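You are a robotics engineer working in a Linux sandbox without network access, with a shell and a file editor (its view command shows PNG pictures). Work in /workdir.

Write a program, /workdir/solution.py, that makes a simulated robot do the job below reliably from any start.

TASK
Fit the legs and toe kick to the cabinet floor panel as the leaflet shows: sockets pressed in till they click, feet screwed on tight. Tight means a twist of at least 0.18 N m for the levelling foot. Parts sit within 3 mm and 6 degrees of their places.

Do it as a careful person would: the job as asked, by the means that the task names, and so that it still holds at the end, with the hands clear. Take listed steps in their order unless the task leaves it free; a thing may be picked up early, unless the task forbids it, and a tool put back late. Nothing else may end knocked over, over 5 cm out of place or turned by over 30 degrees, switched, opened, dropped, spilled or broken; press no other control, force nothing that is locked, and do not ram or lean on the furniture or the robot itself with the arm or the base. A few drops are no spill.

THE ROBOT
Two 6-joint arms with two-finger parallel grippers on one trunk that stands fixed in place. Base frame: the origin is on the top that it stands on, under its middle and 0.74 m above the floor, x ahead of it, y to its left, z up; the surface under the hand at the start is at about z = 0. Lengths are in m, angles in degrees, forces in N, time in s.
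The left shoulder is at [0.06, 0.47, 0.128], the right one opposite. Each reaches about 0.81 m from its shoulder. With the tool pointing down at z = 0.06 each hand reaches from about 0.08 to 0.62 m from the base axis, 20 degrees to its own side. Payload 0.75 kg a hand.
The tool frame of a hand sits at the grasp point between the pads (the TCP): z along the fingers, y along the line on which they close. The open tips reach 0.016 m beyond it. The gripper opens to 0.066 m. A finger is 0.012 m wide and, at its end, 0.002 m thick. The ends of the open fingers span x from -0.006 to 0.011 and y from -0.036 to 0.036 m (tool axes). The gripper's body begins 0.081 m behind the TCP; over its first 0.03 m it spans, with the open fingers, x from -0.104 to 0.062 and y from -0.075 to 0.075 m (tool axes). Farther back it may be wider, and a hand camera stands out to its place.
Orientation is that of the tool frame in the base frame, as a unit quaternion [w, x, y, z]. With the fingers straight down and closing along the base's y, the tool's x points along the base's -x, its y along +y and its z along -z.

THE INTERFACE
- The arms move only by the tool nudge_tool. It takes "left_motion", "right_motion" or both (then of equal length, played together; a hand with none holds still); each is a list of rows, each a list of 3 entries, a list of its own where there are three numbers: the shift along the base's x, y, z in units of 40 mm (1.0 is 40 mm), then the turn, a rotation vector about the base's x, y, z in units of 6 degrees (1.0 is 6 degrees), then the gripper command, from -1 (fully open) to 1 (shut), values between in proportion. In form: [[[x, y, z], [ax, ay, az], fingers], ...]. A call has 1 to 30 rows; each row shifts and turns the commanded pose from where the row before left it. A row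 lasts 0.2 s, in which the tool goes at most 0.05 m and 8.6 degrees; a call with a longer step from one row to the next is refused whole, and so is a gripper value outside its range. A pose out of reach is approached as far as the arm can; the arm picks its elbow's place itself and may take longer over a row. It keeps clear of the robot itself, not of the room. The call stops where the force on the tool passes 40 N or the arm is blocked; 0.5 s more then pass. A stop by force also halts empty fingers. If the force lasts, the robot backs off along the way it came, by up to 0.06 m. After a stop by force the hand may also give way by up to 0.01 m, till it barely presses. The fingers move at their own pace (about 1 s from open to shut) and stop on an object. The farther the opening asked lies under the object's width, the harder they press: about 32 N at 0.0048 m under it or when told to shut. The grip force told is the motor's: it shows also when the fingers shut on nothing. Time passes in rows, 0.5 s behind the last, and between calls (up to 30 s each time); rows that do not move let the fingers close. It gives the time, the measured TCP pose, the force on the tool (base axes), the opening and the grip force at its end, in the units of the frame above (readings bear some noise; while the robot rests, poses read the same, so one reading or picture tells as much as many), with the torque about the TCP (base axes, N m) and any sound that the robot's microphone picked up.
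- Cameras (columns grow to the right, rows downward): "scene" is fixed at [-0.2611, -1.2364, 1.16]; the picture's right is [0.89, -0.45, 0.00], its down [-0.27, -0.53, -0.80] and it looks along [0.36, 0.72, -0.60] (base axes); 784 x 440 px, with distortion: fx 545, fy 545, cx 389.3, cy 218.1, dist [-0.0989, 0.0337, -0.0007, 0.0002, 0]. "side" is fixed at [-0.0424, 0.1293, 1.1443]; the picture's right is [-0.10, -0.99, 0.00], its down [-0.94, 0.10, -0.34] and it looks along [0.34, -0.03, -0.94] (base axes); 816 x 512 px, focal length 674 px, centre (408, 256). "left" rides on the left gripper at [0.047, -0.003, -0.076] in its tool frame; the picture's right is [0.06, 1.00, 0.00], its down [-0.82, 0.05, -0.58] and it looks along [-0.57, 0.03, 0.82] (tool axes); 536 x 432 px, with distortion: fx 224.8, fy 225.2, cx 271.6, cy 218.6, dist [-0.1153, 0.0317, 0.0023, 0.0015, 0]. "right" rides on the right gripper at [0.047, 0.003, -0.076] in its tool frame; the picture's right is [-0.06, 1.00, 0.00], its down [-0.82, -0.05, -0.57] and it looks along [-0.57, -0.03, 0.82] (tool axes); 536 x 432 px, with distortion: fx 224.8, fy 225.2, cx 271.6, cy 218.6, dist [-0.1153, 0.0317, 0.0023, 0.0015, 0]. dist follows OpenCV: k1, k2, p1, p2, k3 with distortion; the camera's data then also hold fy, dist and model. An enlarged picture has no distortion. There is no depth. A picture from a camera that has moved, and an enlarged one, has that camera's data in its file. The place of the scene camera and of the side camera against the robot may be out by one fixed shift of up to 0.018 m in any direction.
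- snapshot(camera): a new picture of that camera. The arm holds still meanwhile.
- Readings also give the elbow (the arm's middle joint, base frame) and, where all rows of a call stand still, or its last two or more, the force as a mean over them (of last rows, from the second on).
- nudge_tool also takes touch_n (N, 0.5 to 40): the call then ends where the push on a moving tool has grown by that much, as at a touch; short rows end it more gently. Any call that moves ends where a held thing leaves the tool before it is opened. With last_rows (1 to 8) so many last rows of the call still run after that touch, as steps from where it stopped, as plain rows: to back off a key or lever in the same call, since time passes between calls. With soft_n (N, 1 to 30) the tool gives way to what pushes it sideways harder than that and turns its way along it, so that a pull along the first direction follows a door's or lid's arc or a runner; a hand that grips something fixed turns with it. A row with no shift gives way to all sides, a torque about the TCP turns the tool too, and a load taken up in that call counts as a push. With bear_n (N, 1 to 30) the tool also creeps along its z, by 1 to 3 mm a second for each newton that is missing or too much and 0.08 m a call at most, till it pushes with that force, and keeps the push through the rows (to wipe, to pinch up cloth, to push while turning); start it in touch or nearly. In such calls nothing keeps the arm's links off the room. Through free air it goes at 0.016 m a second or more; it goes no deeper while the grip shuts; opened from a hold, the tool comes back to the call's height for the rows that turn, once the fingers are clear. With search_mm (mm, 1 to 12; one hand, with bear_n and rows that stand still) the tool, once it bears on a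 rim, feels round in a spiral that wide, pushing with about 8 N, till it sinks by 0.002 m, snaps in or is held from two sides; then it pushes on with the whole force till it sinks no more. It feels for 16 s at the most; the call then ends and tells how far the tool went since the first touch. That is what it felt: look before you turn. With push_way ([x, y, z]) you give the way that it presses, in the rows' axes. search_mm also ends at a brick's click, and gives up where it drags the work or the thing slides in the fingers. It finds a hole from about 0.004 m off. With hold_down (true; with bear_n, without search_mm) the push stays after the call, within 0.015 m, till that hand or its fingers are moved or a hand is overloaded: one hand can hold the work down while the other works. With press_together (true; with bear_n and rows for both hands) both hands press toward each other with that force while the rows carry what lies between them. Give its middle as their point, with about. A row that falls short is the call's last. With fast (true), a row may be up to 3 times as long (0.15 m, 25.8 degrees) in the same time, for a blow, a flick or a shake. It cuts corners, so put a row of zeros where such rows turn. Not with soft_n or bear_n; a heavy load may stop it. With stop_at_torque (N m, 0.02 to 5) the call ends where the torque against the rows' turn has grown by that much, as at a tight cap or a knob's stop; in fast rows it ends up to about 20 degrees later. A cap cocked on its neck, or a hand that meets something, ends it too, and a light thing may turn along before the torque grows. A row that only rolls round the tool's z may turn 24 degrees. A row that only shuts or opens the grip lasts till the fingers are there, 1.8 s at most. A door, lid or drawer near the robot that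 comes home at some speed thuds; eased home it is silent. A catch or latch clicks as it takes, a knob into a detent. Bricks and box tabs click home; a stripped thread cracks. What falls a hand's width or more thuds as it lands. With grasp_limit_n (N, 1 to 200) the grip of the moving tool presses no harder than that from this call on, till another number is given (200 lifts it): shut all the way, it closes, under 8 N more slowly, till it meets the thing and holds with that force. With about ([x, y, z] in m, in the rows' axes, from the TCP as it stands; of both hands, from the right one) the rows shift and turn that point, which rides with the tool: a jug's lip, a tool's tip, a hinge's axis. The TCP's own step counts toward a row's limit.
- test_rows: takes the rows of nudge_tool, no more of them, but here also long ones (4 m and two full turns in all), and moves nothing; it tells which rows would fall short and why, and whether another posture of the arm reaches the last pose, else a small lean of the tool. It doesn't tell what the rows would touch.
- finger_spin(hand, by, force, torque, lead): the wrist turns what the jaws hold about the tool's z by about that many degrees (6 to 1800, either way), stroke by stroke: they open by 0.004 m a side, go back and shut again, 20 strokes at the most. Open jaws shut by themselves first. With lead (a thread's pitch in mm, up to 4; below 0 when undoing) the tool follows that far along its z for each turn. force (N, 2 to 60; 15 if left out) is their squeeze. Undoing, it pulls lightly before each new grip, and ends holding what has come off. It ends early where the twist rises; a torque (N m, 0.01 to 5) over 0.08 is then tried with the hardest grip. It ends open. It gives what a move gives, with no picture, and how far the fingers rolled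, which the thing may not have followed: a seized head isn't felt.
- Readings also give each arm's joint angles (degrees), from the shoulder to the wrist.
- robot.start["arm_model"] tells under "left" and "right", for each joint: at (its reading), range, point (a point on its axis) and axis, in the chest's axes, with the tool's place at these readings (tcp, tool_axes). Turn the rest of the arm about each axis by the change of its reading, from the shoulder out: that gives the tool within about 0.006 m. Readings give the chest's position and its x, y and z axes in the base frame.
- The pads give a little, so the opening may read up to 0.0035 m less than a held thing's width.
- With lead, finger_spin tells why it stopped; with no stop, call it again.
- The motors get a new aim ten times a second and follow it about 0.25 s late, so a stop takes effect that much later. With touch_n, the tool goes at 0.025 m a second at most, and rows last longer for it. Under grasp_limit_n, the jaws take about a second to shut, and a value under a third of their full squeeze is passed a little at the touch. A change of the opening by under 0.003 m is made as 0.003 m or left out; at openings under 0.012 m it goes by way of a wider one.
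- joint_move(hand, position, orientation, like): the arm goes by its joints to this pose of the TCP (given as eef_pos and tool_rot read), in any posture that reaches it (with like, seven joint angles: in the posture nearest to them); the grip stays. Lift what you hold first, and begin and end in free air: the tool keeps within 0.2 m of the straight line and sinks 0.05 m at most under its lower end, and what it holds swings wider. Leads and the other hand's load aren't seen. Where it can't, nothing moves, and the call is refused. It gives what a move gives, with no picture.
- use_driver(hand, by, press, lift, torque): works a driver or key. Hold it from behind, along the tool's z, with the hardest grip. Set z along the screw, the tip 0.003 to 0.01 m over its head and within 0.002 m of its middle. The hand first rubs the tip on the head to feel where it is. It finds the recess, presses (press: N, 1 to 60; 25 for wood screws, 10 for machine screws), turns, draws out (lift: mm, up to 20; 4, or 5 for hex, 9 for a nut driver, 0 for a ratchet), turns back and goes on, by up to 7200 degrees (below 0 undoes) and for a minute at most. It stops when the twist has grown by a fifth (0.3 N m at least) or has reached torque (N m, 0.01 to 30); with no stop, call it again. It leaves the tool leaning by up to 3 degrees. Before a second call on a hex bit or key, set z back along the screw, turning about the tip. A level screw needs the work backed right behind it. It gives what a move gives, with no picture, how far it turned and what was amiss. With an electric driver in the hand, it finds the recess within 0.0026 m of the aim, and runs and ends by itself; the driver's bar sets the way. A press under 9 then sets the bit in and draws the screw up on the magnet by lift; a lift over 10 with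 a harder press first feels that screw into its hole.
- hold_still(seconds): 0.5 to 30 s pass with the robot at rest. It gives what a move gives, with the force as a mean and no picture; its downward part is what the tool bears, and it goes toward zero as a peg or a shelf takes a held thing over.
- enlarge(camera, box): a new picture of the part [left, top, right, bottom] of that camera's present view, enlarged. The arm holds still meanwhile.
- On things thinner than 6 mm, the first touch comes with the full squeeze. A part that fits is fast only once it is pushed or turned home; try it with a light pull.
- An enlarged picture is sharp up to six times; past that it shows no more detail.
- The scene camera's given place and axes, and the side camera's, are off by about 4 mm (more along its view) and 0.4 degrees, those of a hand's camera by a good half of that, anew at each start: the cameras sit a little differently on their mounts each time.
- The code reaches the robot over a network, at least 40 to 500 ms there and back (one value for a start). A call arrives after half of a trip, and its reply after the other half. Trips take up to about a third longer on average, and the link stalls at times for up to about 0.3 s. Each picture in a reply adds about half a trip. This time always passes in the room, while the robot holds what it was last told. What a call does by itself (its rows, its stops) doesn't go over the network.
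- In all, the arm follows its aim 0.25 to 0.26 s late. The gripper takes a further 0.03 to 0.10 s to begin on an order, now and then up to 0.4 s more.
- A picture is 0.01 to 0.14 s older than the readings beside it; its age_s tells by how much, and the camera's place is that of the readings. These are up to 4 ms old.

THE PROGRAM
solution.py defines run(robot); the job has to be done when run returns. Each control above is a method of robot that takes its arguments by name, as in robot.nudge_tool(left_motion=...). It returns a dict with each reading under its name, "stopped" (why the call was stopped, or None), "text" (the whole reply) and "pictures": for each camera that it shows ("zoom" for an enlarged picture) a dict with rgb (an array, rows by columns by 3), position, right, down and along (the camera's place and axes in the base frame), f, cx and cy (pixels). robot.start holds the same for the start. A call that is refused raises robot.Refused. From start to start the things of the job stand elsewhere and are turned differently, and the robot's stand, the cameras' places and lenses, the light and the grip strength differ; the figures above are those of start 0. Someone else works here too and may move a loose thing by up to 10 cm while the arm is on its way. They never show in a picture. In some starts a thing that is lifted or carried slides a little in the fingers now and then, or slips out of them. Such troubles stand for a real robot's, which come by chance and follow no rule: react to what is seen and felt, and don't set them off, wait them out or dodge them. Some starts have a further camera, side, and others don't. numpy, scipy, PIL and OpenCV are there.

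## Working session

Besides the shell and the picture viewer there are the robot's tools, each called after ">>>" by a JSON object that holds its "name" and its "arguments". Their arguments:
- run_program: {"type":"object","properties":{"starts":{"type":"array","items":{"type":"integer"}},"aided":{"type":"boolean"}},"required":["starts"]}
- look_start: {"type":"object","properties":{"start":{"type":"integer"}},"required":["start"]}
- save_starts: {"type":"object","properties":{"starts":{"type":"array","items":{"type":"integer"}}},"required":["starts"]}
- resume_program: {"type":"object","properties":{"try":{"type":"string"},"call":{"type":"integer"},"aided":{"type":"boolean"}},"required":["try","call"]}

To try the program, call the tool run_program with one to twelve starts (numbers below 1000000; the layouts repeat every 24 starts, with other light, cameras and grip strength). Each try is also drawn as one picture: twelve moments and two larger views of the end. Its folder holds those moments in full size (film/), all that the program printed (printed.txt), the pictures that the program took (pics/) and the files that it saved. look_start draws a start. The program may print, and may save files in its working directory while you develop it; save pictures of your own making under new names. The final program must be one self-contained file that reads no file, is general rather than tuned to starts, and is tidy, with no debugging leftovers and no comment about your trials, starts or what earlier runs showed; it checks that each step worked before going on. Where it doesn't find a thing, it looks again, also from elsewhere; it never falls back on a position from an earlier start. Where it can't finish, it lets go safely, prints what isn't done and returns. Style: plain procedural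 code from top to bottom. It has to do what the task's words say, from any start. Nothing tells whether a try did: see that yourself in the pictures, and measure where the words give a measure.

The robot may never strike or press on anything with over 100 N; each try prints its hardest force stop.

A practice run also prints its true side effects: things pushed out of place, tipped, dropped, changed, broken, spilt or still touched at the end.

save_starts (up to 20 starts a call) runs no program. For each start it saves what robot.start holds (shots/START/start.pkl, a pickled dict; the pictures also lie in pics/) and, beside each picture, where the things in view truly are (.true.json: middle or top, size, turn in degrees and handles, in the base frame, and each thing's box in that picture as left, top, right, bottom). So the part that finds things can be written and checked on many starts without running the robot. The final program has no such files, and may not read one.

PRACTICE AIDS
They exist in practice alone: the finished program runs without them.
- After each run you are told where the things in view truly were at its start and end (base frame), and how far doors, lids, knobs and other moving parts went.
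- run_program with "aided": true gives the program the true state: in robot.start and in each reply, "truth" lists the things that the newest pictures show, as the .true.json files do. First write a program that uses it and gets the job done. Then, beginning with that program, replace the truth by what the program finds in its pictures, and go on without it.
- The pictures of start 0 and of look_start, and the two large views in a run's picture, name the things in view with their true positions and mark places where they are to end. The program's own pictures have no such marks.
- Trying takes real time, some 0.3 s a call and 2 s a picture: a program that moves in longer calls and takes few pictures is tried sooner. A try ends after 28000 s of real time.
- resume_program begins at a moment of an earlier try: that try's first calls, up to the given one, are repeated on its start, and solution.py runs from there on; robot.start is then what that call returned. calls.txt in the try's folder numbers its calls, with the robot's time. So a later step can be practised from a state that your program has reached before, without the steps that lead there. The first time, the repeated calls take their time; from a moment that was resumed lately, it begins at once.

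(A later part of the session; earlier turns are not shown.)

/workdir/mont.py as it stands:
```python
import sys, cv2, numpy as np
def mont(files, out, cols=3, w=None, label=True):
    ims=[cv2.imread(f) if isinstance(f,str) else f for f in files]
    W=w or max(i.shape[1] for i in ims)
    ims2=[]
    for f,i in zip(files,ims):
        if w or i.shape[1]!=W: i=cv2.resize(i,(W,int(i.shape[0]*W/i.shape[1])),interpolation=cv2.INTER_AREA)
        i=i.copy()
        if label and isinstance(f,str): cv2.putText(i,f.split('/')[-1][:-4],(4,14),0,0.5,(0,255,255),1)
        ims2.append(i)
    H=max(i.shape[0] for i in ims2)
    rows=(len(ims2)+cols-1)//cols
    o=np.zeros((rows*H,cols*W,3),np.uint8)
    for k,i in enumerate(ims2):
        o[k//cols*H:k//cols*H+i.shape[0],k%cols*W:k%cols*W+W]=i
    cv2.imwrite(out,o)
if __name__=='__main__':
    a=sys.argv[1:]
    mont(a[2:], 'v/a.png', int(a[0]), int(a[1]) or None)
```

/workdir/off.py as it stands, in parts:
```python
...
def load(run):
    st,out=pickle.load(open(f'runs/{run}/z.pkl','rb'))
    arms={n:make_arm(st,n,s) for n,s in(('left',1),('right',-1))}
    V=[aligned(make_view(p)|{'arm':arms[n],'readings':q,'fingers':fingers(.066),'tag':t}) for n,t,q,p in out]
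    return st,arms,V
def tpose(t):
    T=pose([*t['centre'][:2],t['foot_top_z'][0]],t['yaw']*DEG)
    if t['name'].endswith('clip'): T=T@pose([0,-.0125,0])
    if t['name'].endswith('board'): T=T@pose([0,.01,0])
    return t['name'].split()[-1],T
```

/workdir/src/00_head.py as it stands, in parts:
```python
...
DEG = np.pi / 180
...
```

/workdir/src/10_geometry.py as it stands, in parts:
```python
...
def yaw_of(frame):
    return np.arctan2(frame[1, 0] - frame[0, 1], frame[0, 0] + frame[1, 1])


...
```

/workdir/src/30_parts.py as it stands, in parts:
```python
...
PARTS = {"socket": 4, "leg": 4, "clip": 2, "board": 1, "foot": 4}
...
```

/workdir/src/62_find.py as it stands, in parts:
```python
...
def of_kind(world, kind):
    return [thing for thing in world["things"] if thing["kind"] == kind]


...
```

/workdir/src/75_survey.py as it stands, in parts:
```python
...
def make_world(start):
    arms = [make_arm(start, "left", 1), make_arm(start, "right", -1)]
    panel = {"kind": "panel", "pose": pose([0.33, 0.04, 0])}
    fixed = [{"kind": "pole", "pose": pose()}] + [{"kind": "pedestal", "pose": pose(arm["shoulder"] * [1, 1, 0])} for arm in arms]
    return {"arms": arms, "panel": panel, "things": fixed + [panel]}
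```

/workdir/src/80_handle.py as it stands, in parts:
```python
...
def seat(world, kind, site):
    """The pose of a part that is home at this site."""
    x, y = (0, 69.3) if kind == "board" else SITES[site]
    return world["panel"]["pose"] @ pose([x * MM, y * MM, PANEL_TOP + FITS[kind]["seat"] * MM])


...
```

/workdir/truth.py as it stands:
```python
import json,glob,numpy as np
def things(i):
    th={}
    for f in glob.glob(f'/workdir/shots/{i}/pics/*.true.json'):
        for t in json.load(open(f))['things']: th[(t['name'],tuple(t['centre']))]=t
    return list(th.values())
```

```bash
cd /workdir && cat src/60_search.py src/62_find.py src/65_calib.py
```

```text
# ---------------------------------------------------------------- searching the table

CELL = 3 * MM
GRID = np.stack(np.meshgrid(np.arange(-0.06, 0.76, CELL), np.arange(-0.75, 0.81, CELL), indexing="ij"), axis=-1)
WHITE, PLAIN, DARK, ORANGE, EDGE = range(5)


def along(outline, count):
    """So many points on each side of an outline."""
    shares = (np.arange(count) + 0.5) / count
    return np.concatenate([outline + share * (np.roll(outline, -1, axis=0) - outline) for share in shares])


def lined_up(start, end, count):
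    return np.linspace(start, end, count) * MM


# For each kind: the range of turns to try, and probes as (points at one height, look, whether it is to show there).
ROUND_PROBES = [(circle(width, 32, sides=12), DARK, width < 52) for width in (30, 46, 62, 84)]
PROBES = {
    "panel": (180 * DEG, [(along(rectangle(310, 250, 18), 5), WHITE, True),
                          (along(rectangle(370, 310, 18), 5), WHITE, False)]),
    "leaflet": (15 * DEG, [(along(rectangle(80, 405, 10, centre=(52, 0)), 7), PLAIN, True),
                           (along(rectangle(104, 435, 10, centre=(50, 0)), 7), PLAIN, False)]),
    "socket": (0, ROUND_PROBES),
    "foot": (0, ROUND_PROBES),
    "leg": (0, [(circle(14, z, sides=4), PLAIN, True) for z in (10, 50, 80)]
            + [(circle(width, z, sides=8), PLAIN, False) for width, z in ((50, 32), (38, 80))]),
    "clip": (360 * DEG, [(along(rectangle(35, 35, 10), 2), ORANGE, True), (rectangle(12, 12, 10), ORANGE, False),
                         (lined_up((0, 26, 10), (0, 40, 10), 3), ORANGE, True)]),
    "board": (180 * DEG, [(lined_up((-165, y, 92), (165, y, 92), 16), EDGE, y != 0) for y in (-8, 0, 0, 8)]
              + [(lined_up((-x, 0, 92), (x, 0, 92), 2), EDGE, x == 170) for x in (160, 170)]),
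}


def looks_of(view):
    """Masks of the pixels that are white, colourless, dark, orange or on an edge, and of those beside the fingers.

    Colours are judged against the wood of the table.
    """
    tone = np.log(cv2.GaussianBlur(view["rgb"].astype(np.float32), (0, 0), 0.7) + 6)
    warmth, redness, light = tone[..., 0] - tone[..., 2], tone[..., 0] - tone[..., 1], tone[..., 1]
    height, width = light.shape
    pixels = np.stack(np.meshgrid(np.arange(1.5, width, 4), np.arange(1.5, height, 4)), axis=-1)
    free = ~hidden(on_plane(view, pixels.reshape(-1, 2), 0), view["camera"][:3, 3], *view["blockers"][0])
    free = cv2.resize(free.reshape(pixels.shape[:2]).astype(np.float32), (width, height)) > 0.9
    lit = free & (light >= np.percentile(light[free], 25))
    wood = lit & (warmth > np.percentile(warmth[lit], 90) - 0.2)
    plain = warmth < np.median(warmth[wood]) - 0.22
    white = plain & (tone[..., 2] > np.median(tone[..., 2][wood]) + 0.15)
    dark = (light < np.median(light[wood]) - 0.6) & (warmth < np.median(warmth[wood]))
    orange = (redness > np.median(redness[wood]) + 0.28) & ~plain
    slope = sum(np.sum(slope ** 2, axis=2) for slope in view["slopes"])
    edge = slope / (slope + (2 * FAINT_EDGE) ** 2)
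    return (np.dstack([white, plain, dark, orange, edge, free]) * free[..., None]).astype(np.float32)


def evidence(views, z):
    """For each cell of the grid at height z, the share of the views that show each look there. Steep views count most."""
    points = np.dstack([GRID, np.full(GRID.shape[:2], z)])
    total = np.zeros((*GRID.shape[:2], 6), np.float32)
    for view in views:
        if "looks" not in view:
            view["looks"] = looks_of(view)
        rays = points - view["camera"][:3, 3]
        weight = (rays[..., 2] ** 2 / np.sum(rays ** 2, axis=2)) ** 2
        pixels = project(view, points)[0].astype(np.float32)
        total += cv2.remap(view["looks"], pixels, None, cv2.INTER_LINEAR) * weight[..., None]
    return total[..., :5] / (total[..., 5:] + 0.02)


def candidates(views, kind, count, maps, base=0.0, allowed=True):
    """The likeliest poses of a thing that stands at height base, with their scores. maps keeps the evidence."""
    turns, probes = PROBES[kind]
    reach = max(norm(points[:, :2], axis=1).max() for points, _, _ in probes)
    border, layers = int(reach / CELL) + 1, []
    for points, look_, wanted in probes:
        z = round(base + points[0, 2], 3)
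        if z not in maps:
            maps[z] = evidence(views, z)
        layer = np.pad(maps[z][..., look_], border)
        layers.append((layer if wanted else 1 - layer) / len(points) / len(probes))
    rows, columns = GRID.shape[:2]
    best, best_yaw = np.zeros((2, rows, columns))
    for yaw in np.linspace(-turns / 2, turns / 2, int(turns * reach / CELL) + 1):
        score = np.zeros((rows, columns), np.float32)
        for (points, _, _), layer in zip(probes, layers):
            for i, j in np.round(apply(pose(yaw=yaw), points)[:, :2] / CELL).astype(int) + border:
                score += layer[i:i + rows, j:j + columns]
        best_yaw[score > best] = yaw
        best = np.maximum(best, score * allowed)
    found = []
    for _ in range(count):
        cell = np.unravel_index(best.argmax(), best.shape)
        found.append((pose([*GRID[cell], base], best_yaw[cell]), best[cell]))
        best[norm(GRID - GRID[cell], axis=2) < 35 * MM] = 0
    return found


STANDING = [6 * MM, 6 * MM, 2 * MM, 0.3 * DEG, 0.3 * DEG, 12 * DEG]
OTHER_TURNS = {"socket": (0, 30, 60), "leg": (0, 30, 60), "board": (0, 180)}
USUAL_SHARE = {"socket": 0.7, "foot": 0.85, "leg": 0.62, "clip": 0.62, "board": 0.72}
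RACK_HEIGHT = 10 * MM


def corners_of(kind, frame):
    return apply(frame, np.concatenate([body["corners"] for body in SHAPES[kind]["solids"]]))


def best_views(views, kind, frame):
    """The few views that show most of a thing, from near and from above."""
    def merit(view):
        eye = view["camera"][:3, 3]
        shown = inside_picture(view, project(view, corners)[0]) & ~hidden(corners, eye, *view["blockers"][0])
        return shown.mean() ** 3 * (eye[2] - frame[2, 3]) / norm(eye - frame[:3, 3]) ** 2

    corners = corners_of(kind, frame)
    merits = np.array([merit(view) for view in views])
    return [views[i] for i in np.argsort(-merits)[:3] if merits[i] > 0.4 * merits.max()]


def examine(views, kind, guess):
    """Fit a standing part near the guess. Gives its pose and how well it fits, 1 being as well as usual."""
    views = best_views(views, kind, guess)
    fits = [fit(views, SHAPES[kind], guess @ pose(yaw=turn * DEG), STANDING, 7 * MM)
            for turn in OTHER_TURNS.get(kind, (0,))]
    frame, share, _ = max(fits, key=lambda result: result[1])
    return frame, share / USUAL_SHARE[kind]


def of_kind(world, kind):
    return [thing for thing in world["things"] if thing["kind"] == kind]


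def distance_to(points, things):
    """For each point about how far it is from the nearest of these things; below zero inside one."""
    nearest = np.full(len(points), np.inf)
    for thing in things:
        local = apply(inv(thing["pose"]), points)
        for body in SHAPES[thing["kind"]]["solids"]:
            nearest = np.minimum(nearest, (local @ body["faces"][:, :3].T + body["faces"][:, 3]).max(axis=1))
    return nearest


def find_parts(world, views):
    """Add those missing parts that the views show to the world."""
    cells = np.c_[GRID.reshape(-1, 2), np.full(GRID[..., 0].size, 9 * MM)]
    to_panel = distance_to(cells, [world["panel"]]).reshape(GRID.shape[:2])
    vacant = distance_to(cells + 15 * MM * UP, world["things"]).reshape(GRID.shape[:2]) > 5 * MM
    maps, found = {}, []
    for kind, total in PARTS.items():
        if len(of_kind(world, kind)) == total:
            continue
        grounds = [(0.0, to_panel > 0), (PANEL_TOP, to_panel < 0)] + [(RACK_HEIGHT, to_panel > 0)] * (kind == "board")
        for base, ground in grounds:
            for guess, score in candidates(views, kind, 2 * total + 1, maps, base, vacant & ground):
                if score > LEAST_SCORE[kind]:
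                    found.append((*examine(views, kind, guess), kind))
    for frame, quality, kind in sorted(found, key=lambda result: -result[1]):
        others = [thing for thing in world["things"] if thing is not world["panel"]]
        apart = distance_to(corners_of(kind, frame), others).min() > -3 * MM
        apart &= all(spacing(frame, thing["pose"]) > 25 * MM for thing in others)
        if quality > 0.65 and apart and len(of_kind(world, kind)) < PARTS[kind]:
            world["things"].append({"kind": kind, "pose": frame, "site": None})


LEAST_SCORE = {"socket": 0.76, "foot": 0.76, "leg": 0.74, "clip": 0.78, "board": 0.68}


# ---------------------------------------------------------------- calibration

def hole_marks(view, frame):
    """The panel's holes that show as dark spots where this pose puts them: their places on it and their pixels."""
    holes = np.c_[HOLES, np.full(len(HOLES), PANEL_TOP / MM)] * MM
    pixels, depth = project(view, apply(frame, holes))
    shown = inside_picture(view, pixels, 14) & ~hidden(apply(frame, holes), view["camera"][:3, 3], *view["blockers"][0])
    marks = []
    for hole, pixel, radius in zip(holes[shown], pixels[shown], 8 * MM * view["f"] / depth[shown]):
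        size = 2 * int(radius + 1) + 1
        patch = cv2.getRectSubPix(view["rgb"][..., 2].astype(np.float32), (size, size), tuple(pixel))
        dark = np.clip((0.85 - patch / np.percentile(patch, 75)) / 0.4, 0, 1)
        offsets = np.arange(size) - size // 2
        shift = np.array([dark.sum(axis=0) @ offsets, dark.sum(axis=1) @ offsets]) / max(dark.sum(), 1e-6)
        if dark.max() > 0.4 and dark.mean() < 0.4 and norm(shift) < radius / 3:
            marks.append(np.r_[hole, pixel + shift])
    return np.array(marks) if len(marks) >= max(6, 0.7 * shown.sum()) else None


def sight_panel(view, guess, search=True):
    """The panel's pose in one view and the marks of its holes, or None."""
    def guesses():
        yield guess
        for place, _ in candidates([view], "panel", 3, {}) if search else ():
            yield from (place, place @ pose(yaw=np.pi))

    for start in guesses():
        for reach in (8 * MM, 20 * MM):
            frame, share, _ = fit([view], SHAPES["panel"], start, [25 * MM] * 3 + [6 * DEG] * 3, reach)
            marks = hole_marks(view, frame) if share > 0.7 else None
            if marks is not None:
                return frame, marks
    return None


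def calibrate(arms, panel, sightings):
    """Find the joint offsets, the camera mounts and the panel's place that explain all sightings of its holes."""
    def set_up(values):
        for arm, own in zip(arms, values[3:].reshape(2, 15)):
            arm.update(offsets=own[:6], shoulder=arm["given_shoulder"] + own[6:9],
                       mount=displaced(arm["given_mount"], own[9:]))
        return pose([*values[:2], 0], values[2])

    def misfit(values):
        place = set_up(values)
        misses = [project(aligned(view), apply(place, marks[:, :3]))[0] - marks[:, 3:] for view, marks in sightings]
        return np.r_[np.concatenate(misses).ravel() / 0.4, values[3:] / spread]

    spread = np.tile([0.6 * DEG] * 3 + [3 * DEG] * 3 + [8 * MM, 8 * MM, 1.5 * MM] + [2.5 * MM] * 3 + [0.25 * DEG] * 3, 2)
    start = least_squares(misfit, np.r_[panel[:2, 3], yaw_of(panel), np.zeros(30)], x_scale=0.01, max_nfev=10).x
    return set_up(least_squares(misfit, start, x_scale=0.01, loss="soft_l1", f_scale=2, max_nfev=10).x)
```

```bash
cd /workdir && cat src/70_plan.py src/75_survey.py
```

```text
# ---------------------------------------------------------------- planning

CARRYING_HEIGHT = 0.165
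FINGERTIP = 13 * MM

# For each part: the height at which the fingertips hold it, its width there, the opening to come with, the
# headings from which the hand can take it, how many turns of it look alike, and how far it goes straight in (mm).
HANDLING = {
    "socket": {"height": 20, "width": 52, "opening": 66, "headings": range(0, 360, 45), "alike": 4, "way_in": 22},
    "leg": {"height": 52, "width": 30, "opening": 54, "headings": range(0, 360, 90), "alike": 4, "way_in": 35},
    "clip": {"height": 6, "width": 40, "opening": 60, "headings": (90, 270), "alike": 1, "way_in": 80},
    "board": {"height": 70, "width": 16, "opening": 46, "headings": (0, 180), "alike": 1, "way_in": 32},
    "foot": {"height": 27, "width": 52, "opening": 66, "headings": range(0, 360, 45), "alike": 8, "way_in": 28},
}


def grasps(kind):
    """Poses of the tool in a part's frame: from above, or leaning about the line on which the fingers close."""
    for heading in HANDLING[kind]["headings"]:
        for lean in np.array([0, 8, -8, 16, -16, 24, -24, 32, -32]) * DEG:
            height = HANDLING[kind]["height"] * MM + 5 * MM * abs(np.sin(lean))
            yield tool_down(height * UP, heading * DEG) @ pitch(lean) @ pose(-FINGERTIP * UP)


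def hand_points(opening, load=None):
    """Points on the hand and on what it holds, in the tool's frame."""
    points = [shape(fingers(opening) + HAND_BODY, step=12)["samples"][:, :3]]
    if load is not None:
        points.append(apply(load["hold"], SHAPES[load["kind"]]["samples"][::5, :3]))
    return np.concatenate(points)


def room(points, tools, things):
    """The least distance between these things and the points, carried through these poses of the tool."""
    swept = np.concatenate([apply(tool, points) for tool in tools])
    low, high = swept.min(axis=0) - 30 * MM, swept.max(axis=0) + 30 * MM
    boxes = [corners_of(thing["kind"], thing["pose"]) for thing in things]
    near = [thing for thing, box in zip(things, boxes) if np.all((box.max(axis=0) > low) & (box.min(axis=0) < high))]
    return distance_to(swept, near).min()


def drawn_in(arm, tool, reach=LONGEST_REACH - 0.1 * MM):
    """The pose, shifted towards the shoulder as far as is needed to have the wrist within this distance of it."""
    offset = wrist_of(tool) - arm["shoulder"]
    share = min(1.0, np.sqrt(max(reach ** 2 - offset[2] ** 2, 0.01)) / norm(offset[:2]))
    return pose([*(offset[:2] * (share - 1)), 0]) @ tool


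def ascent(arm, tool, points):
    """Poses from this one up to where the lowest of the points clears everything on the table."""
    rise = max(0.0, CARRYING_HEIGHT - apply(tool, points)[:, 2].min())
    return [drawn_in(arm, raised(tool, height)) for height in np.linspace(0, rise, int(rise / (25 * MM)) + 2)]


def route(world, arm, goal):
    """Joint angles that lead up, across and down to the goal, round the tall things if they are in the way."""
    points = hand_points(arm["opening"], arm["load"])
    up, down = ascent(arm, tool_of(arm), points), ascent(arm, goal, points)[::-1]
    others = [thing for thing in world["things"] if thing is not arm["load"]]
    best = None
    for reach, lift in ((LONGEST_REACH, 0), (0.53, 0), (0.47, 0), (0.56, 0.06), (0.5, 0.06), (0.52, 0.12), (0.41, 0)):
        stops = [up[-1], *(drawn_in(arm, raised(end, lift), reach) for end in (up[-1], down[0])), down[0]]
        across = [inverse(arm, stop) for stop in stops]
        swept = [forward(arm, joints) for a, b in zip(across, across[1:])
                 for joints in np.linspace(a, b, int(np.abs(b - a).max() / (5 * DEG)) + 2)[1:-1]]
        spare = min(room(points, swept + stops[1:3], others), 20 * MM)
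        if best is None or spare > best[0] + 2 * MM:
            best = spare, across
        if spare == 20 * MM:
            break
    return [inverse(arm, tool) for tool in up[1:-1]] + best[1] + [inverse(arm, tool) for tool in down[1:]]


def strain(arm, tool, way_in):
    """How awkward it is for the arm to come straight down to this pose; infinite if it can't."""
    if not (in_reach(arm, raised(tool, way_in)) and in_reach(arm, tool)):
        return np.inf
    stretch = max(0.0, norm(wrist_of(tool) - arm["shoulder"]) - 0.55) / 0.05
    return (tilt_of(tool) / (12 * DEG)) ** 2 + 0.3 * stretch + 0.3 * (inverse(arm, tool)[5] / (120 * DEG)) ** 2


def crowding(world, arm, thing, grasp, place):
    """A cost for how near the hand and the part come to other things on the way down to a place."""
    tool, others = place @ grasp, [other for other in world["things"] if other is not thing]
    way_in = HANDLING[thing["kind"]]["way_in"] * MM
    hand = hand_points(HANDLING[thing["kind"]]["opening"] * MM)
    loaded = hand_points(HANDLING[thing["kind"]]["width"] * MM, thing | {"hold": inv(grasp)})
    tall = [other for other in others if other is not world["panel"] and spacing(other["pose"], place) > 15 * MM]
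    spare = min(room(hand, [tool, raised(tool, 15 * MM)] + ascent(arm, tool, hand), tall),
                room(loaded, [high for high in ascent(arm, tool, loaded) if high[2, 3] > tool[2, 3] + way_in], tall))
    return np.inf if spare < 1 * MM else (max(0.0, 14 * MM - spare) / (6 * MM)) ** 2


def plan(world, things, places):
    """The cheapest way to take one of these parts to one of these places: (cost, arm, part, grasp, place)."""
    kind, options = things[0]["kind"], []
    for arm in world["arms"]:
        for grasp in grasps(kind):
            ends = [strain(arm, place @ grasp, HANDLING[kind]["way_in"] * MM) for place in places]
            for thing in things if min(ends) < np.inf else ():
                start = strain(arm, thing["pose"] @ grasp, 45 * MM)
                options += [(start + end, arm, thing, grasp, place) for end, place in zip(ends, places)]
    best = (np.inf,)
    for cost, arm, thing, grasp, place in sorted(options, key=lambda option: option[0]):
        if cost >= best[0]:
            break
        cost += crowding(world, arm, thing, grasp, thing["pose"])
        if cost < best[0]:
            cost += crowding(world, arm, thing, grasp, place)
        if cost < best[0]:
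            best = cost, arm, thing, grasp, place
    return best


# ---------------------------------------------------------------- getting to know the table

def station(arm, bearing, radius, height, lean=0.0, roll=0.0):
    """A pose of the tool by its bearing from the shoulder (degrees, towards the middle) and its distance."""
    spot = pose(arm["shoulder"] * [1, 1, 0], -arm["side"] * bearing * DEG) @ pose([radius, 0, height])
    return spot @ pitch(np.pi - lean * DEG) @ pose(yaw=arm["side"] * roll * DEG)


def aimed(arm, tool, target):
    """The pose turned about the grasp point till the camera has the target in its free field beside the fingers."""
    for _ in range(3):
        ray = target - (tool @ arm["mount"])[:3, 3]
        tool = turned(tool, np.cross(tool[:3, :3] @ [-0.12, 0, 0.99], ray / norm(ray)), tool[:3, 3])
    return tool


def park(robot, world, arm):
    goal = station(arm, 0, 0.3, 0.28)
    if norm(difference(goal, tool_of(arm))[:3]) > 30 * MM:
        move(robot, arm, route(world, arm, goal))


def travel(robot, world, arm, goal, rest=1):
    """Park the other arm and take this one to the goal. Tells whether it got there unhindered."""
    for other in world["arms"]:
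        if other is not arm:
            park(robot, world, other)
    return not move(robot, arm, route(world, arm, goal), rest=rest)["stopped"]


def view_from(robot, world, arm, tool):
    travel(robot, world, arm, tool, rest=3)
    return look(robot, arm)


def survey(robot, world):
    """Calibrate both arms on the panel's holes and look over the whole table. Gives the views taken."""
    views, sightings, panel = [], [], world["panel"]

    def learn_from(view):
        sighting = sight_panel(aligned(view), panel["pose"], search=len(sightings) < 2 or view["arm"]["offsets"].any() == 0)
        if sighting:
            sightings.append((view, sighting[1]))
            panel["pose"] = calibrate(world["arms"], panel["pose"] if sightings[1:] else sighting[0], sightings)
        return bool(sighting)

    unused = []
    for arm in world["arms"]:
        for aside, short, height, roll in ((0, 0.08, 0.25, 0), (-8, 0.1, 0.24, -95), (8, 0.04, 0.2, -50),
                                           (0, 0.03, 0.15, 0), (0, 0.16, 0.19, 60), (12, 0.07, 0.2, 100)):
            x, y, _ = panel["pose"][:3, 3] - arm["shoulder"]
            tool = station(arm, aside - arm["side"] * np.arctan2(y, x) / DEG, min(np.hypot(x, y) - short, 0.49), height, 0, roll)
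            tool = drawn_in(arm, aimed(arm, tool, panel["pose"][:3, 3]))
            if in_reach(arm, tool):
                views.append(view_from(robot, world, arm, tool))
                if not learn_from(views[-1]):
                    unused.append(views[-1])
        for place in SURVEY_STATIONS:
            views.append(view_from(robot, world, arm, station(arm, *place)))
            unused.append(views[-1])
    for view in unused:
        learn_from(view)
    return [aligned(view) for view in views], sightings


SURVEY_STATIONS = [(75, 0.33, 0.3, 0, -90), (52, 0.33, 0.3, 0, -90), (29, 0.33, 0.3, 0, -90), (6, 0.33, 0.3, 0, -90),
                   (-17, 0.33, 0.3, 0, -90), (-40, 0.3, 0.3, 0, -90), (-18, 0.48, 0.28, 14, 0), (10, 0.48, 0.28, 14, 0),
                   (38, 0.48, 0.28, 14, 0)]


def make_world(start):
    arms = [make_arm(start, "left", 1), make_arm(start, "right", -1)]
    panel = {"kind": "panel", "pose": pose([0.33, 0.04, 0])}
    fixed = [{"kind": "pole", "pose": pose()}] + [{"kind": "pedestal", "pose": pose(arm["shoulder"] * [1, 1, 0])} for arm in arms]
    return {"arms": arms, "panel": panel, "things": fixed + [panel]}
```

```bash
cd /workdir && cat src/80_handle.py dev/h.py dev/e1.py dev/e5.py build.py lg.py
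```

```text
# ---------------------------------------------------------------- taking and carrying

def blockers_near(world, frame, *spared):
    """The parts that may hide something at this place, as fit takes them."""
    return [(SHAPES[thing["kind"]]["solids"], thing["pose"], 1.5 * MM) for thing in world["things"]
            if thing["kind"] in PARTS and spacing(thing["pose"], frame) < 0.3 and all(thing is not own for own in spared)]


def nearest_turn(kind, frame, like):
    """Of the poses in which a part looks the same, the one that is turned most like another."""
    turn = yaw_of(inv(like) @ frame)
    period = 2 * np.pi / HANDLING[kind]["alike"]
    return frame @ pose(yaw=(0 if kind == "foot" else wrapped(turn, period)) - turn)


def height_of(kind):
    return corners_of(kind, pose())[:, 2].max()


def go_straight(robot, arm, goal, pace=0.6, rest=1):
    return not move(robot, arm, line(arm, tool_of(arm), goal), pace, rest)["stopped"]


def view_of(robot, world, arm, thing):
    """An enlarged view of a part, with the parts round it marked as hiding it."""
    view = look(robot, arm, corners_of(thing["kind"], thing["pose"]))
    return view | {"blockers": view["blockers"] + blockers_near(world, thing["pose"], thing)}


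def check_load(robot, world, arm):
    """Measure how the part sits in the hand. Gives how well it fits there, 1 being as well as usual."""
    thing = arm["load"]
    thing["pose"] = tool_of(arm) @ thing["hold"]
    view = view_of(robot, world, arm, thing)
    frame, share, _ = fit([view], SHAPES[thing["kind"]], tool_of(arm) @ thing["hold"], [3 * MM] * 3 + [2 * DEG] * 3, 4 * MM)
    thing["pose"], thing["hold"] = frame, inv(tool_of(arm)) @ frame
    return share / USUAL_SHARE[thing["kind"]], view


def take(robot, world, arm, thing, grasp):
    """Look at a part from above, go down to it and grip it. Tells whether it is in the hand."""
    kind, handling = thing["kind"], HANDLING[thing["kind"]]
    arm["opening"] = handling["opening"] * MM
    travel(robot, world, arm, raised(thing["pose"] @ grasp, height_of(kind) + (22 - handling["height"]) * MM), rest=2)
    frame, quality = examine([view_of(robot, world, arm, thing)], kind, thing["pose"])
    log('  seen', kind, round(quality, 2), rel(nearest_turn(kind, frame, thing["pose"]), thing["pose"]))  #dbg
    if quality < 0.65:
        return False
    thing["pose"] = levelled(nearest_turn(kind, frame, thing["pose"]))
    goal = thing["pose"] @ grasp
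    go_straight(robot, arm, goal)
    settle(robot, arm, goal, FINGERTIP * UP, 1.2 * MM)
    set_fingers(robot, arm, 0)
    log('  gap', round(arm["gap"] / MM, 1), rel(tool_of(arm), goal))  #dbg
    arm["load"], thing["hold"] = thing, inv(tool_of(arm)) @ thing["pose"]
    return True


def track_panel(robot, world, arm):
    """Look where the panel is now; what stands on it goes with it. Tells whether it was found."""
    panel, view = world["panel"], look(robot, arm)
    if arm["load"] is not None:
        arm["load"]["pose"] = tool_of(arm) @ arm["load"]["hold"]
    blockers = blockers_near(world, panel["pose"])
    for reach in (5 * MM, 15 * MM, 35 * MM):
        frame, share, spread = fit([view], SHAPES["panel"], panel["pose"], [reach, reach, MM, 0.2 * DEG, 0.2 * DEG, reach * 5], reach, blockers)
        log('  panel', round(share, 2), rel(frame, panel["pose"]), np.sqrt(np.diag(spread)) / U6)  #dbg
        if share > 0.7:
            shift = levelled(frame, 0) @ inv(panel["pose"])
            for thing in world["things"]:
                if thing is panel or thing.get("site") is not None:
                    thing["pose"] = shift @ thing["pose"]
            return True
    return False


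# ---------------------------------------------------------------- fitting the parts

# For each part (mm and N): its height over the panel's top when it is home, how far above that it may first touch,
# from where on it is guided, and how hard it is pressed at most.
FITS = {
    "socket": {"seat": -9, "touch": 9, "guided": 7.7, "force": 33},
    "leg": {"seat": 6, "touch": 20, "guided": 14, "force": 27},
    "clip": {"seat": 26, "touch": 68, "guided": 43, "force": 14},
    "board": {"seat": 0, "touch": 17.5, "guided": 9, "force": 12},
    "foot": {"seat": 72, "touch": 22, "guided": 19.5, "force": 8},
}
LIGHT_TOUCH = 4
FRICTION_READING = 3
FEELING_ROUND = [np.zeros(2)] * 3 + [0.55 * MM * np.sqrt(k) * rotation(2.4 * k * UP)[:2, 0] for k in range(1, 15)]


def seat(world, kind, site):
    """The pose of a part that is home at this site."""
    x, y = (0, 69.3) if kind == "board" else SITES[site]
    return world["panel"]["pose"] @ pose([x * MM, y * MM, PANEL_TOP + FITS[kind]["seat"] * MM])


def step_down(robot, arm, goal, advance, freedom, force, guided):
    """Aim the held part lower by advance, and have it push straight down where it can't follow.

    goal: the tool's pose at the present height. freedom: the share of the advance that the part is expected to follow.
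    force: what it pushes with now. Once the part is guided, the wrist bears that push and no more, so that nothing
    is pushed sideways.
    """
    joints, point = joints_of(arm), arm["load"]["hold"][:3, 3]
    give = -levers(arm, joints, point)[:, 2] / JOINT_STIFFNESS
    more = advance * (1 - freedom) / (give ** 2 @ JOINT_STIFFNESS)
    change = inverse(arm, raised(goal, -advance * freedom)) - joints + give * more
    bearing = (give * max(force, 0) - arm["play"])[3:]
    if guided:
        change[3:] += bearing
    else:
        change += swung(arm, goal, point)[0] - inverse(arm, goal)
        change[3:] = np.clip(change[3:], bearing - 1.5 * DEG, bearing + 1.5 * DEG)
    return urge(robot, arm, change)


def insert(robot, arm, place):
    """Lead the held part down to its place, step by step, and press it home.

    Till it is guided it is only just set down, and felt round its place. From there on the hand follows it and
    keeps it upright. Gives the height over its place at which it ended and whether it clicked.
    """
    hold, rules = arm["load"]["hold"], FITS[arm["load"]["kind"]]
    sinking = inverse(arm, raised(tool_of(arm), -5 * MM)) - joints_of(arm)
    reply = urge(robot, arm, (np.sign(sinking) * JOINT_PLAY - arm["play"]) * [0, 1, 1, 0, 0, 0])
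    freedom, misses, stalls, stuck = 1.0, 0, 0, False
    while "snap" not in reply["text"] and misses < len(FEELING_ROUND) and stalls < 2:
        x, y, z = (tool_of(arm) @ hold)[:3, 3]
        force = reply[arm["name"] + "_mean force"][2] - FRICTION_READING
        guided = z - place[2, 3] < rules["guided"] * MM
        spot = (x, y) if guided else place[:2, 3] + FEELING_ROUND[misses]
        limit = rules["force"] if guided else 0 if stuck else LIGHT_TOUCH
        compliance = levers(arm, joints_of(arm), hold[:3, 3])[:, 2] ** 2 @ (1 / JOINT_STIFFNESS)
        most = 6 * MM if guided or z - place[2, 3] > (rules["guided"] + 10) * MM and freedom > 0.5 else 3 * MM
        advance = min((limit - force) * compliance * (1 + freedom), max(most, 5 * compliance * guided))
        goal = pose([*spot, z], matrix=place[:3, :3]) @ inv(hold)
        reply = step_down(robot, arm, goal, advance, freedom, force, guided)
        sunk = z - (tool_of(arm) @ hold)[2, 3]
        freedom = np.clip(sunk / max(advance, MM), 0, 1)
        stuck = sunk < 0.4 * MM and limit > 0 and reply[arm["name"] + "_mean force"][2] - FRICTION_READING > limit - 2
        misses += stuck and not guided
        stalls += stuck and guided or bool(reply["stopped"]) or z < place[2, 3] - 4 * MM
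        log('    in', rel(tool_of(arm) @ hold, place), np.array(reply[arm["name"] + "_mean force"]), arm["play"] / DEG, round(advance / MM, 1))  #dbg
    urge(robot, arm, -arm["play"])
    return (tool_of(arm) @ hold)[2, 3] - place[2, 3], "snap" in reply["text"]


def let_go(robot, world, arm):
    """Open the fingers, rise and look where the part has stayed. Gives how well it fits there."""
    thing = arm["load"]
    kind = thing["kind"]
    thing["pose"], arm["load"] = tool_of(arm) @ thing["hold"], None
    set_fingers(robot, arm, HANDLING[kind]["opening"] * MM)
    go_straight(robot, arm, drawn_in(arm, raised(tool_of(arm), height_of(kind) + (22 - HANDLING[kind]["height"]) * MM)), rest=2)
    view = view_of(robot, world, arm, thing)
    thing["pose"], share, _ = fit([view], SHAPES[kind], thing["pose"], [3 * MM] * 3 + [2 * DEG] * 3, 5 * MM)
    save(view, [(SHAPES[kind], thing["pose"])], 'after')  #dbg
    return share / USUAL_SHARE[kind]


def fit_part(robot, world, arm, site, like):
    """Carry the held part to a site and put it in."""
    thing = arm["load"]
    kind = thing["kind"]

    def place():
        return nearest_turn(kind, seat(world, kind, site), like)

    travel(robot, world, arm, ascent(arm, place() @ inv(thing["hold"]), hand_points(0, thing))[-1], rest=2)
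    track_panel(robot, world, arm)
    go_straight(robot, arm, drawn_in(arm, raised(place(), (FITS[kind]["touch"] + 14) * MM) @ inv(thing["hold"])), rest=2)
    before = thing["hold"]  #dbg
    quality, view = check_load(robot, world, arm)
    log('  load', round(quality, 2), rel(thing["hold"], before))  #dbg
    save(view, [(SHAPES[kind], thing["pose"])], 'held')  #dbg
    goal = raised(place(), (FITS[kind]["touch"] + 4) * MM) @ inv(thing["hold"])
    go_straight(robot, arm, goal)
    settle(robot, arm, goal, thing["hold"][:3, 3], 2 * MM)
    checkpoint(world, 'over')  #dbg
    if kind == "foot":
        return
    height, clicked = insert(robot, arm, place())
    quality = let_go(robot, world, arm)
    log('  result', round(height / MM, 1), clicked, round(quality, 2), rel(thing["pose"], place()), truth_near(thing["pose"], kind), truth_near(thing["pose"], 'panel'))  #dbg
    thing["site"] = site
import pickle,os,time,sys
np.set_printoptions(suppress=True,linewidth=200,precision=2)
U6=np.array([MM]*3+[DEG]*3)
class Spy:
    def __init__(s,robot,n=0): s.r=robot; s.start=robot.start; s.n=n; s.t=robot.start.get('time',0); s.Refused=robot.Refused; s.truth=robot.start.get('truth'); s.last=robot.start
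    def __getattr__(s,k):
        f=getattr(s.r,k)
        def g(**kw):
            r=f(**kw); s.n+=1; s.t=r.get('time',s.t)
            if 'time' in r: s.last=r
            if r.get('truth'): s.truth=r['truth']
            o={a:b for a,b in kw.items() if not a.endswith('_motion') and a not in('box','camera','push_way')}
            extra=[l for l in r['text'].split('\n') if not l.startswith(('left_','right_','time','chest')) and 'joints allow' not in l] if k!='enlarge' else []
            if o or r.get('stopped') or any('heard' in l.lower() for l in extra): log('  call',k,o,'|',' '.join(extra)[:700])
            return r
        return g
SPY=None
def log(*a):
    with open('log.txt','a') as f: print(f'[{SPY.n} {SPY.t:.0f}]',*a,file=f)
def slim(v): return {k:x for k,x in v.items() if k not in('slopes','looks','arm')}|{'name':v['arm']['name']}
MOVES=[]
def checkpoint(world,tag=''):
    pickle.dump(MOVES,open('moves.pkl','wb'))
    pickle.dump(world,open(f'ck{SPY.n}.pkl','wb')); log('checkpoint',tag)
def begin(robot):
    global SPY
    if 'arm_model' in robot.start and robot.start['time']==0: SPY=Spy(robot); return SPY,None
    run,n=open('/workdir/resume.txt').read().split()[:2]; SPY=Spy(robot,int(n))
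    return SPY,pickle.load(open(f'/workdir/runs/{run}/ck{n}.pkl','rb'))
def overlay(v,items,sc=1,gamma=.7):
    im=(255*(v['rgb'][:,:,::-1]/255.)**gamma).astype(np.uint8); im=cv2.resize(im,None,fx=sc,fy=sc,interpolation=cv2.INTER_CUBIC)
    for it in items:
        m,T=it[:2]; col=it[2] if len(it)>2 else (0,255,0)
        for u in project(v,apply(T,visible_edges(v,m,T,it[3] if len(it)>3 else ())[:,:3]))[0]: cv2.circle(im,tuple(np.round(((u+.5)*sc-.5)*8).astype(int)),6,col,-1,cv2.LINE_AA,3)
    return im
def tpose(t):
    T=pose([*t['centre'][:2],t['foot_top_z'][0]],t['yaw']*DEG)
    if t['name'].endswith('clip'): T=T@pose([0,-.0125,0])
    if t['name'].endswith('board'): T=T@pose([0,.01,0])
    return t['name'].split()[-1],T
def rel(a,b): return difference(a,b)/U6
def truth_near(T,kind):
    c=[tpose(t)[1:]+(t,) for t in SPY.truth or () if t['name'].endswith(kind)]
    if not c: return None
    F,t=min(c,key=lambda x:spacing(x[0],T)); return t['centre'],t['yaw'],t['tilt'],t['foot_top_z']
def save(v,items,tag): cv2.imwrite(f'o{SPY.n:03d}_{tag}.png',overlay(v,items,1,.6))
def run(robot):
    robot,_=begin(robot); world=make_world(robot.start); t=time.time()
    views,S=survey(robot,world)
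    log('sightings',len(S),np.array([np.sqrt(((project(aligned(v),apply(world['panel']['pose'],m[:,:3]))[0]-m[:,3:])**2).mean()) for v,m in S]))
    world['things'].append({'kind':'leaflet','pose':candidates(views,'leaflet',1,{},0,(GRID[...,0]>.48)&(GRID[...,0]<.65))[0][0]})
    find_parts(world,views)
    TT=[tpose(t) for t in robot.start['truth']]
    for th in world['things'][3:]:
        k,T=min(TT,key=lambda x:spacing(x[1],th['pose'])); log(th['kind'],k,th['pose'][:3,3],difference(th['pose'],T)/U6)
    pickle.dump((robot.start,world,[slim(v) for v in views]),open('z.pkl','wb'))
    checkpoint(world)
    C=[]
    for kind in PARTS:
        for th in of_kind(world,kind)[:2]:
            p=plan(world,[th],[th['pose']])
            if p[0]==np.inf: continue
            _,arm,_,g,_=p
            if tilt_of(g)>.01 or any(c[0]==kind for c in C): continue
            T0=th['pose']@g; top=corners_of(kind,th['pose'])[:,2].max()
            for yaw,back,h in ((0,-.03,.05),(0,.01,.04),(80,.01,.04),(-80,.0,.04)):
                T=turned(pose([0,0,top+.016+h-T0[2,3]])@T0@pose([back,0,0]),[0,0,yaw*DEG],th['pose'][:3,3])
                if not in_reach(arm,T) or room(hand_points(.066),[T],world['things'])<.012: continue
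                travel(robot,world,arm,T,rest=3)
                C.append((kind,th['pose'],slim(look(robot,arm,corners_of(kind,th['pose'])))))
    pickle.dump(C,open('close.pkl','wb'))
def run(robot):
    robot,world=begin(robot)
    for kind in PARTS:
        while True:
            loose=[t for t in of_kind(world,kind) if t['site'] is None]
            free=[i for i in range(PARTS[kind]) if all(t['site']!=i for t in of_kind(world,kind))]
            if not loose: break
            n=HANDLING[kind]['alike']
            places=[seat(world,kind,i)@pose(yaw=k*2*np.pi/n) for i in free for k in range(n)]
            p=plan(world,loose,places)
            if p[0]==np.inf: log('no plan',kind); return
            cost,arm,th,g,place=p; log('plan',kind,round(cost,2),arm['name'],round(tilt_of(g)/DEG),place[:3,3])
            if not take(robot,world,arm,th,g): return
            fit_part(robot,world,arm,min(free,key=lambda i:spacing(seat(world,kind,i),place)),place)
            if kind=='foot': return
            checkpoint(world,'done')
import glob,sys,re
s=''.join(open(f).read() for f in sorted(glob.glob('/workdir/src/*.py')))
if sys.argv[1:]==['final']:
    s=''.join(l for l in s.splitlines(True) if not l.rstrip().endswith('#dbg'))
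else:
    for f in sys.argv[1:]: s+='\n\n'+open(f).read()
compile(s,'solution.py','exec')
open('/workdir/solution.py','w').write(s)
import sys,re,glob
f=sorted(glob.glob(f'/workdir/runs/{sys.argv[1]}*/log.txt'))[0]
a,b=(int(x) for x in (sys.argv[2:4] or (0,99999))); skip=sys.argv[4:] 
for l in open(f):
    m=re.match(r'\[(\d+) ',l)
    if m and a<=int(m[1])<=b and not any(k in l for k in skip):
        l=re.sub(r'(\d\.\d)\d+',r'\1',l); l=re.sub(r' +',' ',l).replace('[ ','[').replace(' ]',']').replace('-0.0','0').replace('-0. ','0 ').replace('0.0','0')
        print(l.strip()[:260])
```

View /workdir/start0/pics/000_scene.png

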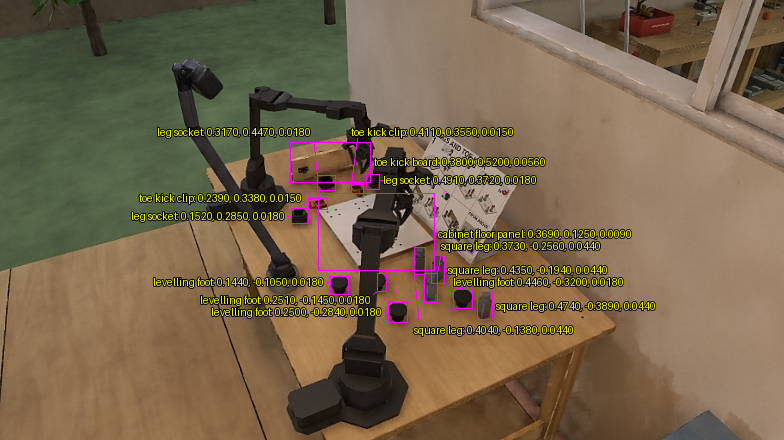

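```bash
cd /workdir && cat lib.py off.py | head -80; ls shots | head -30; ls runs; python - <<'E'
import json,glob
f=sorted(glob.glob('/workdir/shots/0/pics/*.true.json'))
print(f); d=json.load(open(f[0])); print(type(d)); print(json.dumps(d)[:1500])
E
```

```text
import glob,pickle,sys,os,json,time
for _f in sorted(glob.glob('/workdir/src/*.py')): exec(compile(open(_f).read(),_f,'exec'))
from mont import mont
from truth import things as true_things
np.set_printoptions(suppress=True,linewidth=200,precision=2)
def overlay(v,items,sc=1,gamma=.7):
    im=(255*(v['rgb'][:,:,::-1]/255.)**gamma).astype(np.uint8); im=cv2.resize(im,None,fx=sc,fy=sc,interpolation=cv2.INTER_CUBIC)
    for it in items:
        m,T=it[:2]; col=it[2] if len(it)>2 else (0,255,0)
        for u in project(v,apply(T,visible_edges(v,m,T)[:,:3]))[0]: cv2.circle(im,tuple(np.round(((u+.5)*sc-.5)*8).astype(int)),6,col,-1,cv2.LINE_AA,3)
    return im
from lib import *
def load(run):
    st,out=pickle.load(open(f'runs/{run}/z.pkl','rb'))
    arms={n:make_arm(st,n,s) for n,s in(('left',1),('right',-1))}
    V=[aligned(make_view(p)|{'arm':arms[n],'readings':q,'fingers':fingers(.066),'tag':t}) for n,t,q,p in out]
    return st,arms,V
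def tpose(t):
    T=pose([*t['centre'][:2],t['foot_top_z'][0]],t['yaw']*DEG)
    if t['name'].endswith('clip'): T=T@pose([0,-.0125,0])
    if t['name'].endswith('board'): T=T@pose([0,.01,0])
    return t['name'].split()[-1],T
0
1
10
1003
11
12
123456
13
14
15
16
17
18
19
2
20
2004
21
22
23
234567
24
3
3005
345678
4
40006
456789
49
5
003_start12
004_start12
005_start15
005_start4
005_start7
007_start12
007_start17
007_start20
008_start17
008_start20
009_start12
010_start12
010_start14
010_start2
010_start21
010_start4
010_start9
011_start12
011_start21
012_start12
013_start12
014_start12
015_start12
016_start21
017_start12
['/workdir/shots/0/pics/000_left.true.json', '/workdir/shots/0/pics/000_right.true.json', '/workdir/shots/0/pics/000_scene.true.json', '/workdir/shots/0/pics/000_side.true.json']
<class 'dict'>
{"time_s": 0.0, "things": [{"name": "cabinet floor panel", "centre": [0.369, 0.125, 0.009], "size": [0.34, 0.28, 0.018], "yaw": -89.0, "tilt": 0, "foot_top_z": [0.0, 0.018], "box": [-13, -11, 360, 229]}, {"name": "square leg", "centre": [0.474, -0.389, 0.044], "size": [0.03, 0.03, 0.088], "yaw": 87.0, "tilt": 0, "foot_top_z": [0.0, 0.088]}, {"name": "square leg", "centre": [0.435, -0.194, 0.044], "size": [0.03, 0.03, 0.088], "yaw": 23.0, "tilt": 0, "foot_top_z": [0.0, 0.088]}, {"name": "square leg", "centre": [0.373, -0.256, 0.044], "size": [0.03, 0.03, 0.088], "yaw": 166.0, "tilt": 0, "foot_top_z": [0.0, 0.088]}, {"name": "square leg", "centre": [0.404, -0.138, 0.044], "size": [0.03, 0.03, 0.088], "yaw": -123.0, "tilt": 0, "foot_top_z": [0.0, 0.088], "box": [0, 142, 24, 177]}, {"name": "toe kick clip", "centre": [0.239, 0.338, 0.015], "size": [0.04, 0.065, 0.03], "yaw": 88.0, "tilt": 0, "foot_top_z": [0.0, 0.03], "box": [363, -3, 420, 43]}, {"name": "toe kick clip",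 "centre": [0.411, 0.355, 0.015], "size": [0.04, 0.065, 0.03], "yaw": 173.0, "tilt": 0, "foot_top_z": [0.0, 0.03], "box": [345, 147, 402, 184]}, {"name": "toe kick board", "centre": [0.38, 0.52, 0.056], "size": [0.34, 0.036, 0.092], "yaw": 0.0, "tilt": 0, "foot_top_z": [0.01, 0.102], "box": [454, 60, 550, 289]}, {"name": "leg socket", "centre": [0.317, 0.447, 0.018], "size": [0.056, 0.056, 0.035], "yaw": 94.0, "tilt": 0, "foot_top_z": [0.0, 0.035], "box": [433, 63, 510, 122]}, {"name": "levelling foot", "centre": 
```

```bash
cd /workdir && cat truth.py && cat > lay.py <<'E'
from off import *
def world_of(s):
    st=pickle.load(open(f'shots/{s}/start.pkl','rb'))
    w=make_world(st)
    for t in true_things(s):
        k,T=tpose(t)
        if k=='panel': w['panel']['pose']=T
        elif k in PARTS: w['things'].append({'kind':k,'pose':T,'site':None})
    return w
if __name__=='__main__':
  for s in range(24):
    w=world_of(s); P=w['panel']['pose']
    out=f"{s:2d} P({P[0,3]:.2f},{P[1,3]:.2f},{yaw_of(P)/DEG:4.0f}) "
    for b in of_kind(w,'board'): out+=f"B({b['pose'][0,3]:.2f},{b['pose'][1,3]:.2f},{yaw_of(b['pose'])/DEG:4.0f}) "
    for i in range(4):
        S=seat(w,'foot',i); out+=f"| {S[0,3]:.2f},{S[1,3]:5.2f} "+' '.join(f"{norm(S[:2,3]-a['shoulder'][:2]):.2f}" for a in w['arms'])
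    print(out, len(w['things'])-4)
E
python lay.py
```

```text
import json,glob,numpy as np
def things(i):
    th={}
    for f in glob.glob(f'/workdir/shots/{i}/pics/*.true.json'):
        for t in json.load(open(f))['things']: th[(t['name'],tuple(t['centre']))]=t
    return list(th.values())
 0 P(0.37,0.12, -89) B(0.38,0.53,   0) | 0.38, 0.25 0.39 0.79| 0.38, 0.00 0.57 0.57| 0.27, 0.25 0.30 0.75| 0.27,-0.00 0.52 0.51 15
 1 P(0.34,0.15, -90) B(0.41,0.65,  -5) | 0.35, 0.28 0.35 0.80| 0.35, 0.02 0.53 0.57| 0.24, 0.28 0.27 0.77| 0.24, 0.02 0.48 0.53 15
 2 P(0.32,-0.07,-178) B(0.40,0.48,  35) | 0.44,-0.08 0.67 0.55| 0.19,-0.09 0.57 0.41| 0.44, 0.03 0.58 0.63| 0.19, 0.02 0.46 0.51 15
 3 P(0.34,-0.03, -90) B(0.38,0.38,   0) | 0.35, 0.10 0.48 0.64| 0.35,-0.15 0.69 0.43| 0.24, 0.10 0.42 0.59| 0.24,-0.15 0.65 0.36 15
 4 P(0.29,-0.04,  -3) B(0.38,0.38,   0) | 0.17,-0.02 0.50 0.46| 0.42,-0.03 0.62 0.57| 0.16,-0.13 0.61 0.36| 0.41,-0.14 0.71 0.48 15
 5 P(0.35,0.02, -90) B(0.38,0.48,   0) | 0.37, 0.15 0.44 0.69| 0.37,-0.10 0.65 0.48| 0.26, 0.15 0.38 0.65| 0.26,-0.10 0.61 0.42 15
 6 P(0.34,0.02,  92) B(0.38,0.48,   0) | 0.34,-0.10 0.64 0.46| 0.33, 0.15 0.42 0.67| 0.45,-0.10 0.69 0.54| 0.44, 0.15 0.50 0.73 15
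 7 P(0.34,0.10, -90) B(0.31,0.65,-165) | 0.35, 0.23 0.38 0.75| 0.35,-0.02 0.57 0.53| 0.24, 0.23 0.31 0.72| 0.24,-0.02 0.53 0.48 15
 8 P(0.34,0.06, -91) B(0.42,0.55, 168) | 0.35, 0.18 0.41 0.72| 0.35,-0.07 0.61 0.49| 0.24, 0.19 0.34 0.68| 0.24,-0.06 0.56 0.44 15
 9 P(0.34,-0.05, -90) B(0.51,0.17,  89) | 0.35, 0.07 0.49 0.62| 0.35,-0.17 0.71 0.42| 0.24, 0.07 0.43 0.57| 0.24,-0.17 0.67 0.35 15
10 P(0.29,0.05, 180) B(0.42,0.52,  -2) | 0.42, 0.04 0.56 0.62| 0.17, 0.04 0.44 0.52| 0.42, 0.15 0.48 0.72| 0.17, 0.15 0.34 0.63 15
11 P(0.34,0.10, -90) B(0.37,0.59, -16) | 0.35, 0.23 0.38 0.75| 0.35,-0.02 0.57 0.53| 0.24, 0.23 0.31 0.72| 0.24,-0.02 0.53 0.48 15
12 P(0.38,0.05, -89) B(0.38,0.48,   0) | 0.39, 0.17 0.44 0.72| 0.39,-0.08 0.64 0.51| 0.28, 0.17 0.37 0.68| 0.28,-0.08 0.59 0.45 15
13 P(0.37,0.01, -89) B(0.38,0.48,   0) | 0.38, 0.14 0.46 0.68| 0.38,-0.11 0.67 0.48| 0.27, 0.13 0.39 0.64| 0.27,-0.12 0.62 0.41 15
14 P(0.27,0.06,   0) B(0.38,0.48,   0) | 0.14, 0.07 0.41 0.55| 0.39, 0.07 0.52 0.64| 0.14,-0.04 0.51 0.44| 0.39,-0.04 0.61 0.54 15
15 P(0.34,0.02, -91) B(0.38,0.48,   0) | 0.35, 0.14 0.44 0.68| 0.34,-0.11 0.64 0.46| 0.24, 0.14 0.37 0.64| 0.23,-0.11 0.60 0.40 15
16 P(0.32,0.15, -90) B(0.38,0.58,   0) | 0.33, 0.28 0.33 0.79| 0.33, 0.03 0.52 0.56| 0.22, 0.28 0.25 0.76| 0.22, 0.03 0.47 0.52 15
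17 P(0.32,-0.04, -90) B(0.38,0.38,   0) | 0.33, 0.09 0.47 0.62| 0.33,-0.16 0.69 0.41| 0.22, 0.09 0.41 0.58| 0.22,-0.16 0.65 0.35 15
18 P(0.33,0.13, -90) B(0.38,0.58,   0) | 0.34, 0.25 0.35 0.78| 0.34, 0.00 0.54 0.55| 0.23, 0.25 0.28 0.74| 0.23, 0.00 0.50 0.50 15
19 P(0.36,0.13, -91) B(0.38,0.58,   0) | 0.37, 0.26 0.38 0.79| 0.37, 0.01 0.56 0.57| 0.26, 0.26 0.29 0.76| 0.26, 0.01 0.50 0.52 15
20 P(0.34,0.05, -91) B(0.38,0.48,   0) | 0.36, 0.17 0.42 0.71| 0.35,-0.08 0.62 0.49| 0.25, 0.17 0.35 0.67| 0.24,-0.08 0.57 0.43 15
21 P(0.32,-0.07, 166) B(0.38,0.38,   0) | 0.44,-0.11 0.69 0.52| 0.19,-0.05 0.53 0.44| 0.46,-0.00 0.62 0.62| 0.22, 0.06 0.44 0.55 15
22 P(0.32,0.05,  88) B(0.38,0.48,   0) | 0.31,-0.08 0.60 0.46| 0.32, 0.17 0.39 0.69| 0.42,-0.08 0.66 0.53| 0.43, 0.17 0.47 0.74 15
23 P(0.38,0.06, -98) B(0.38,0.48,   0) | 0.40, 0.18 0.45 0.73| 0.37,-0.07 0.62 0.51| 0.30, 0.19 0.36 0.70| 0.26,-0.05 0.56 0.46 15
```

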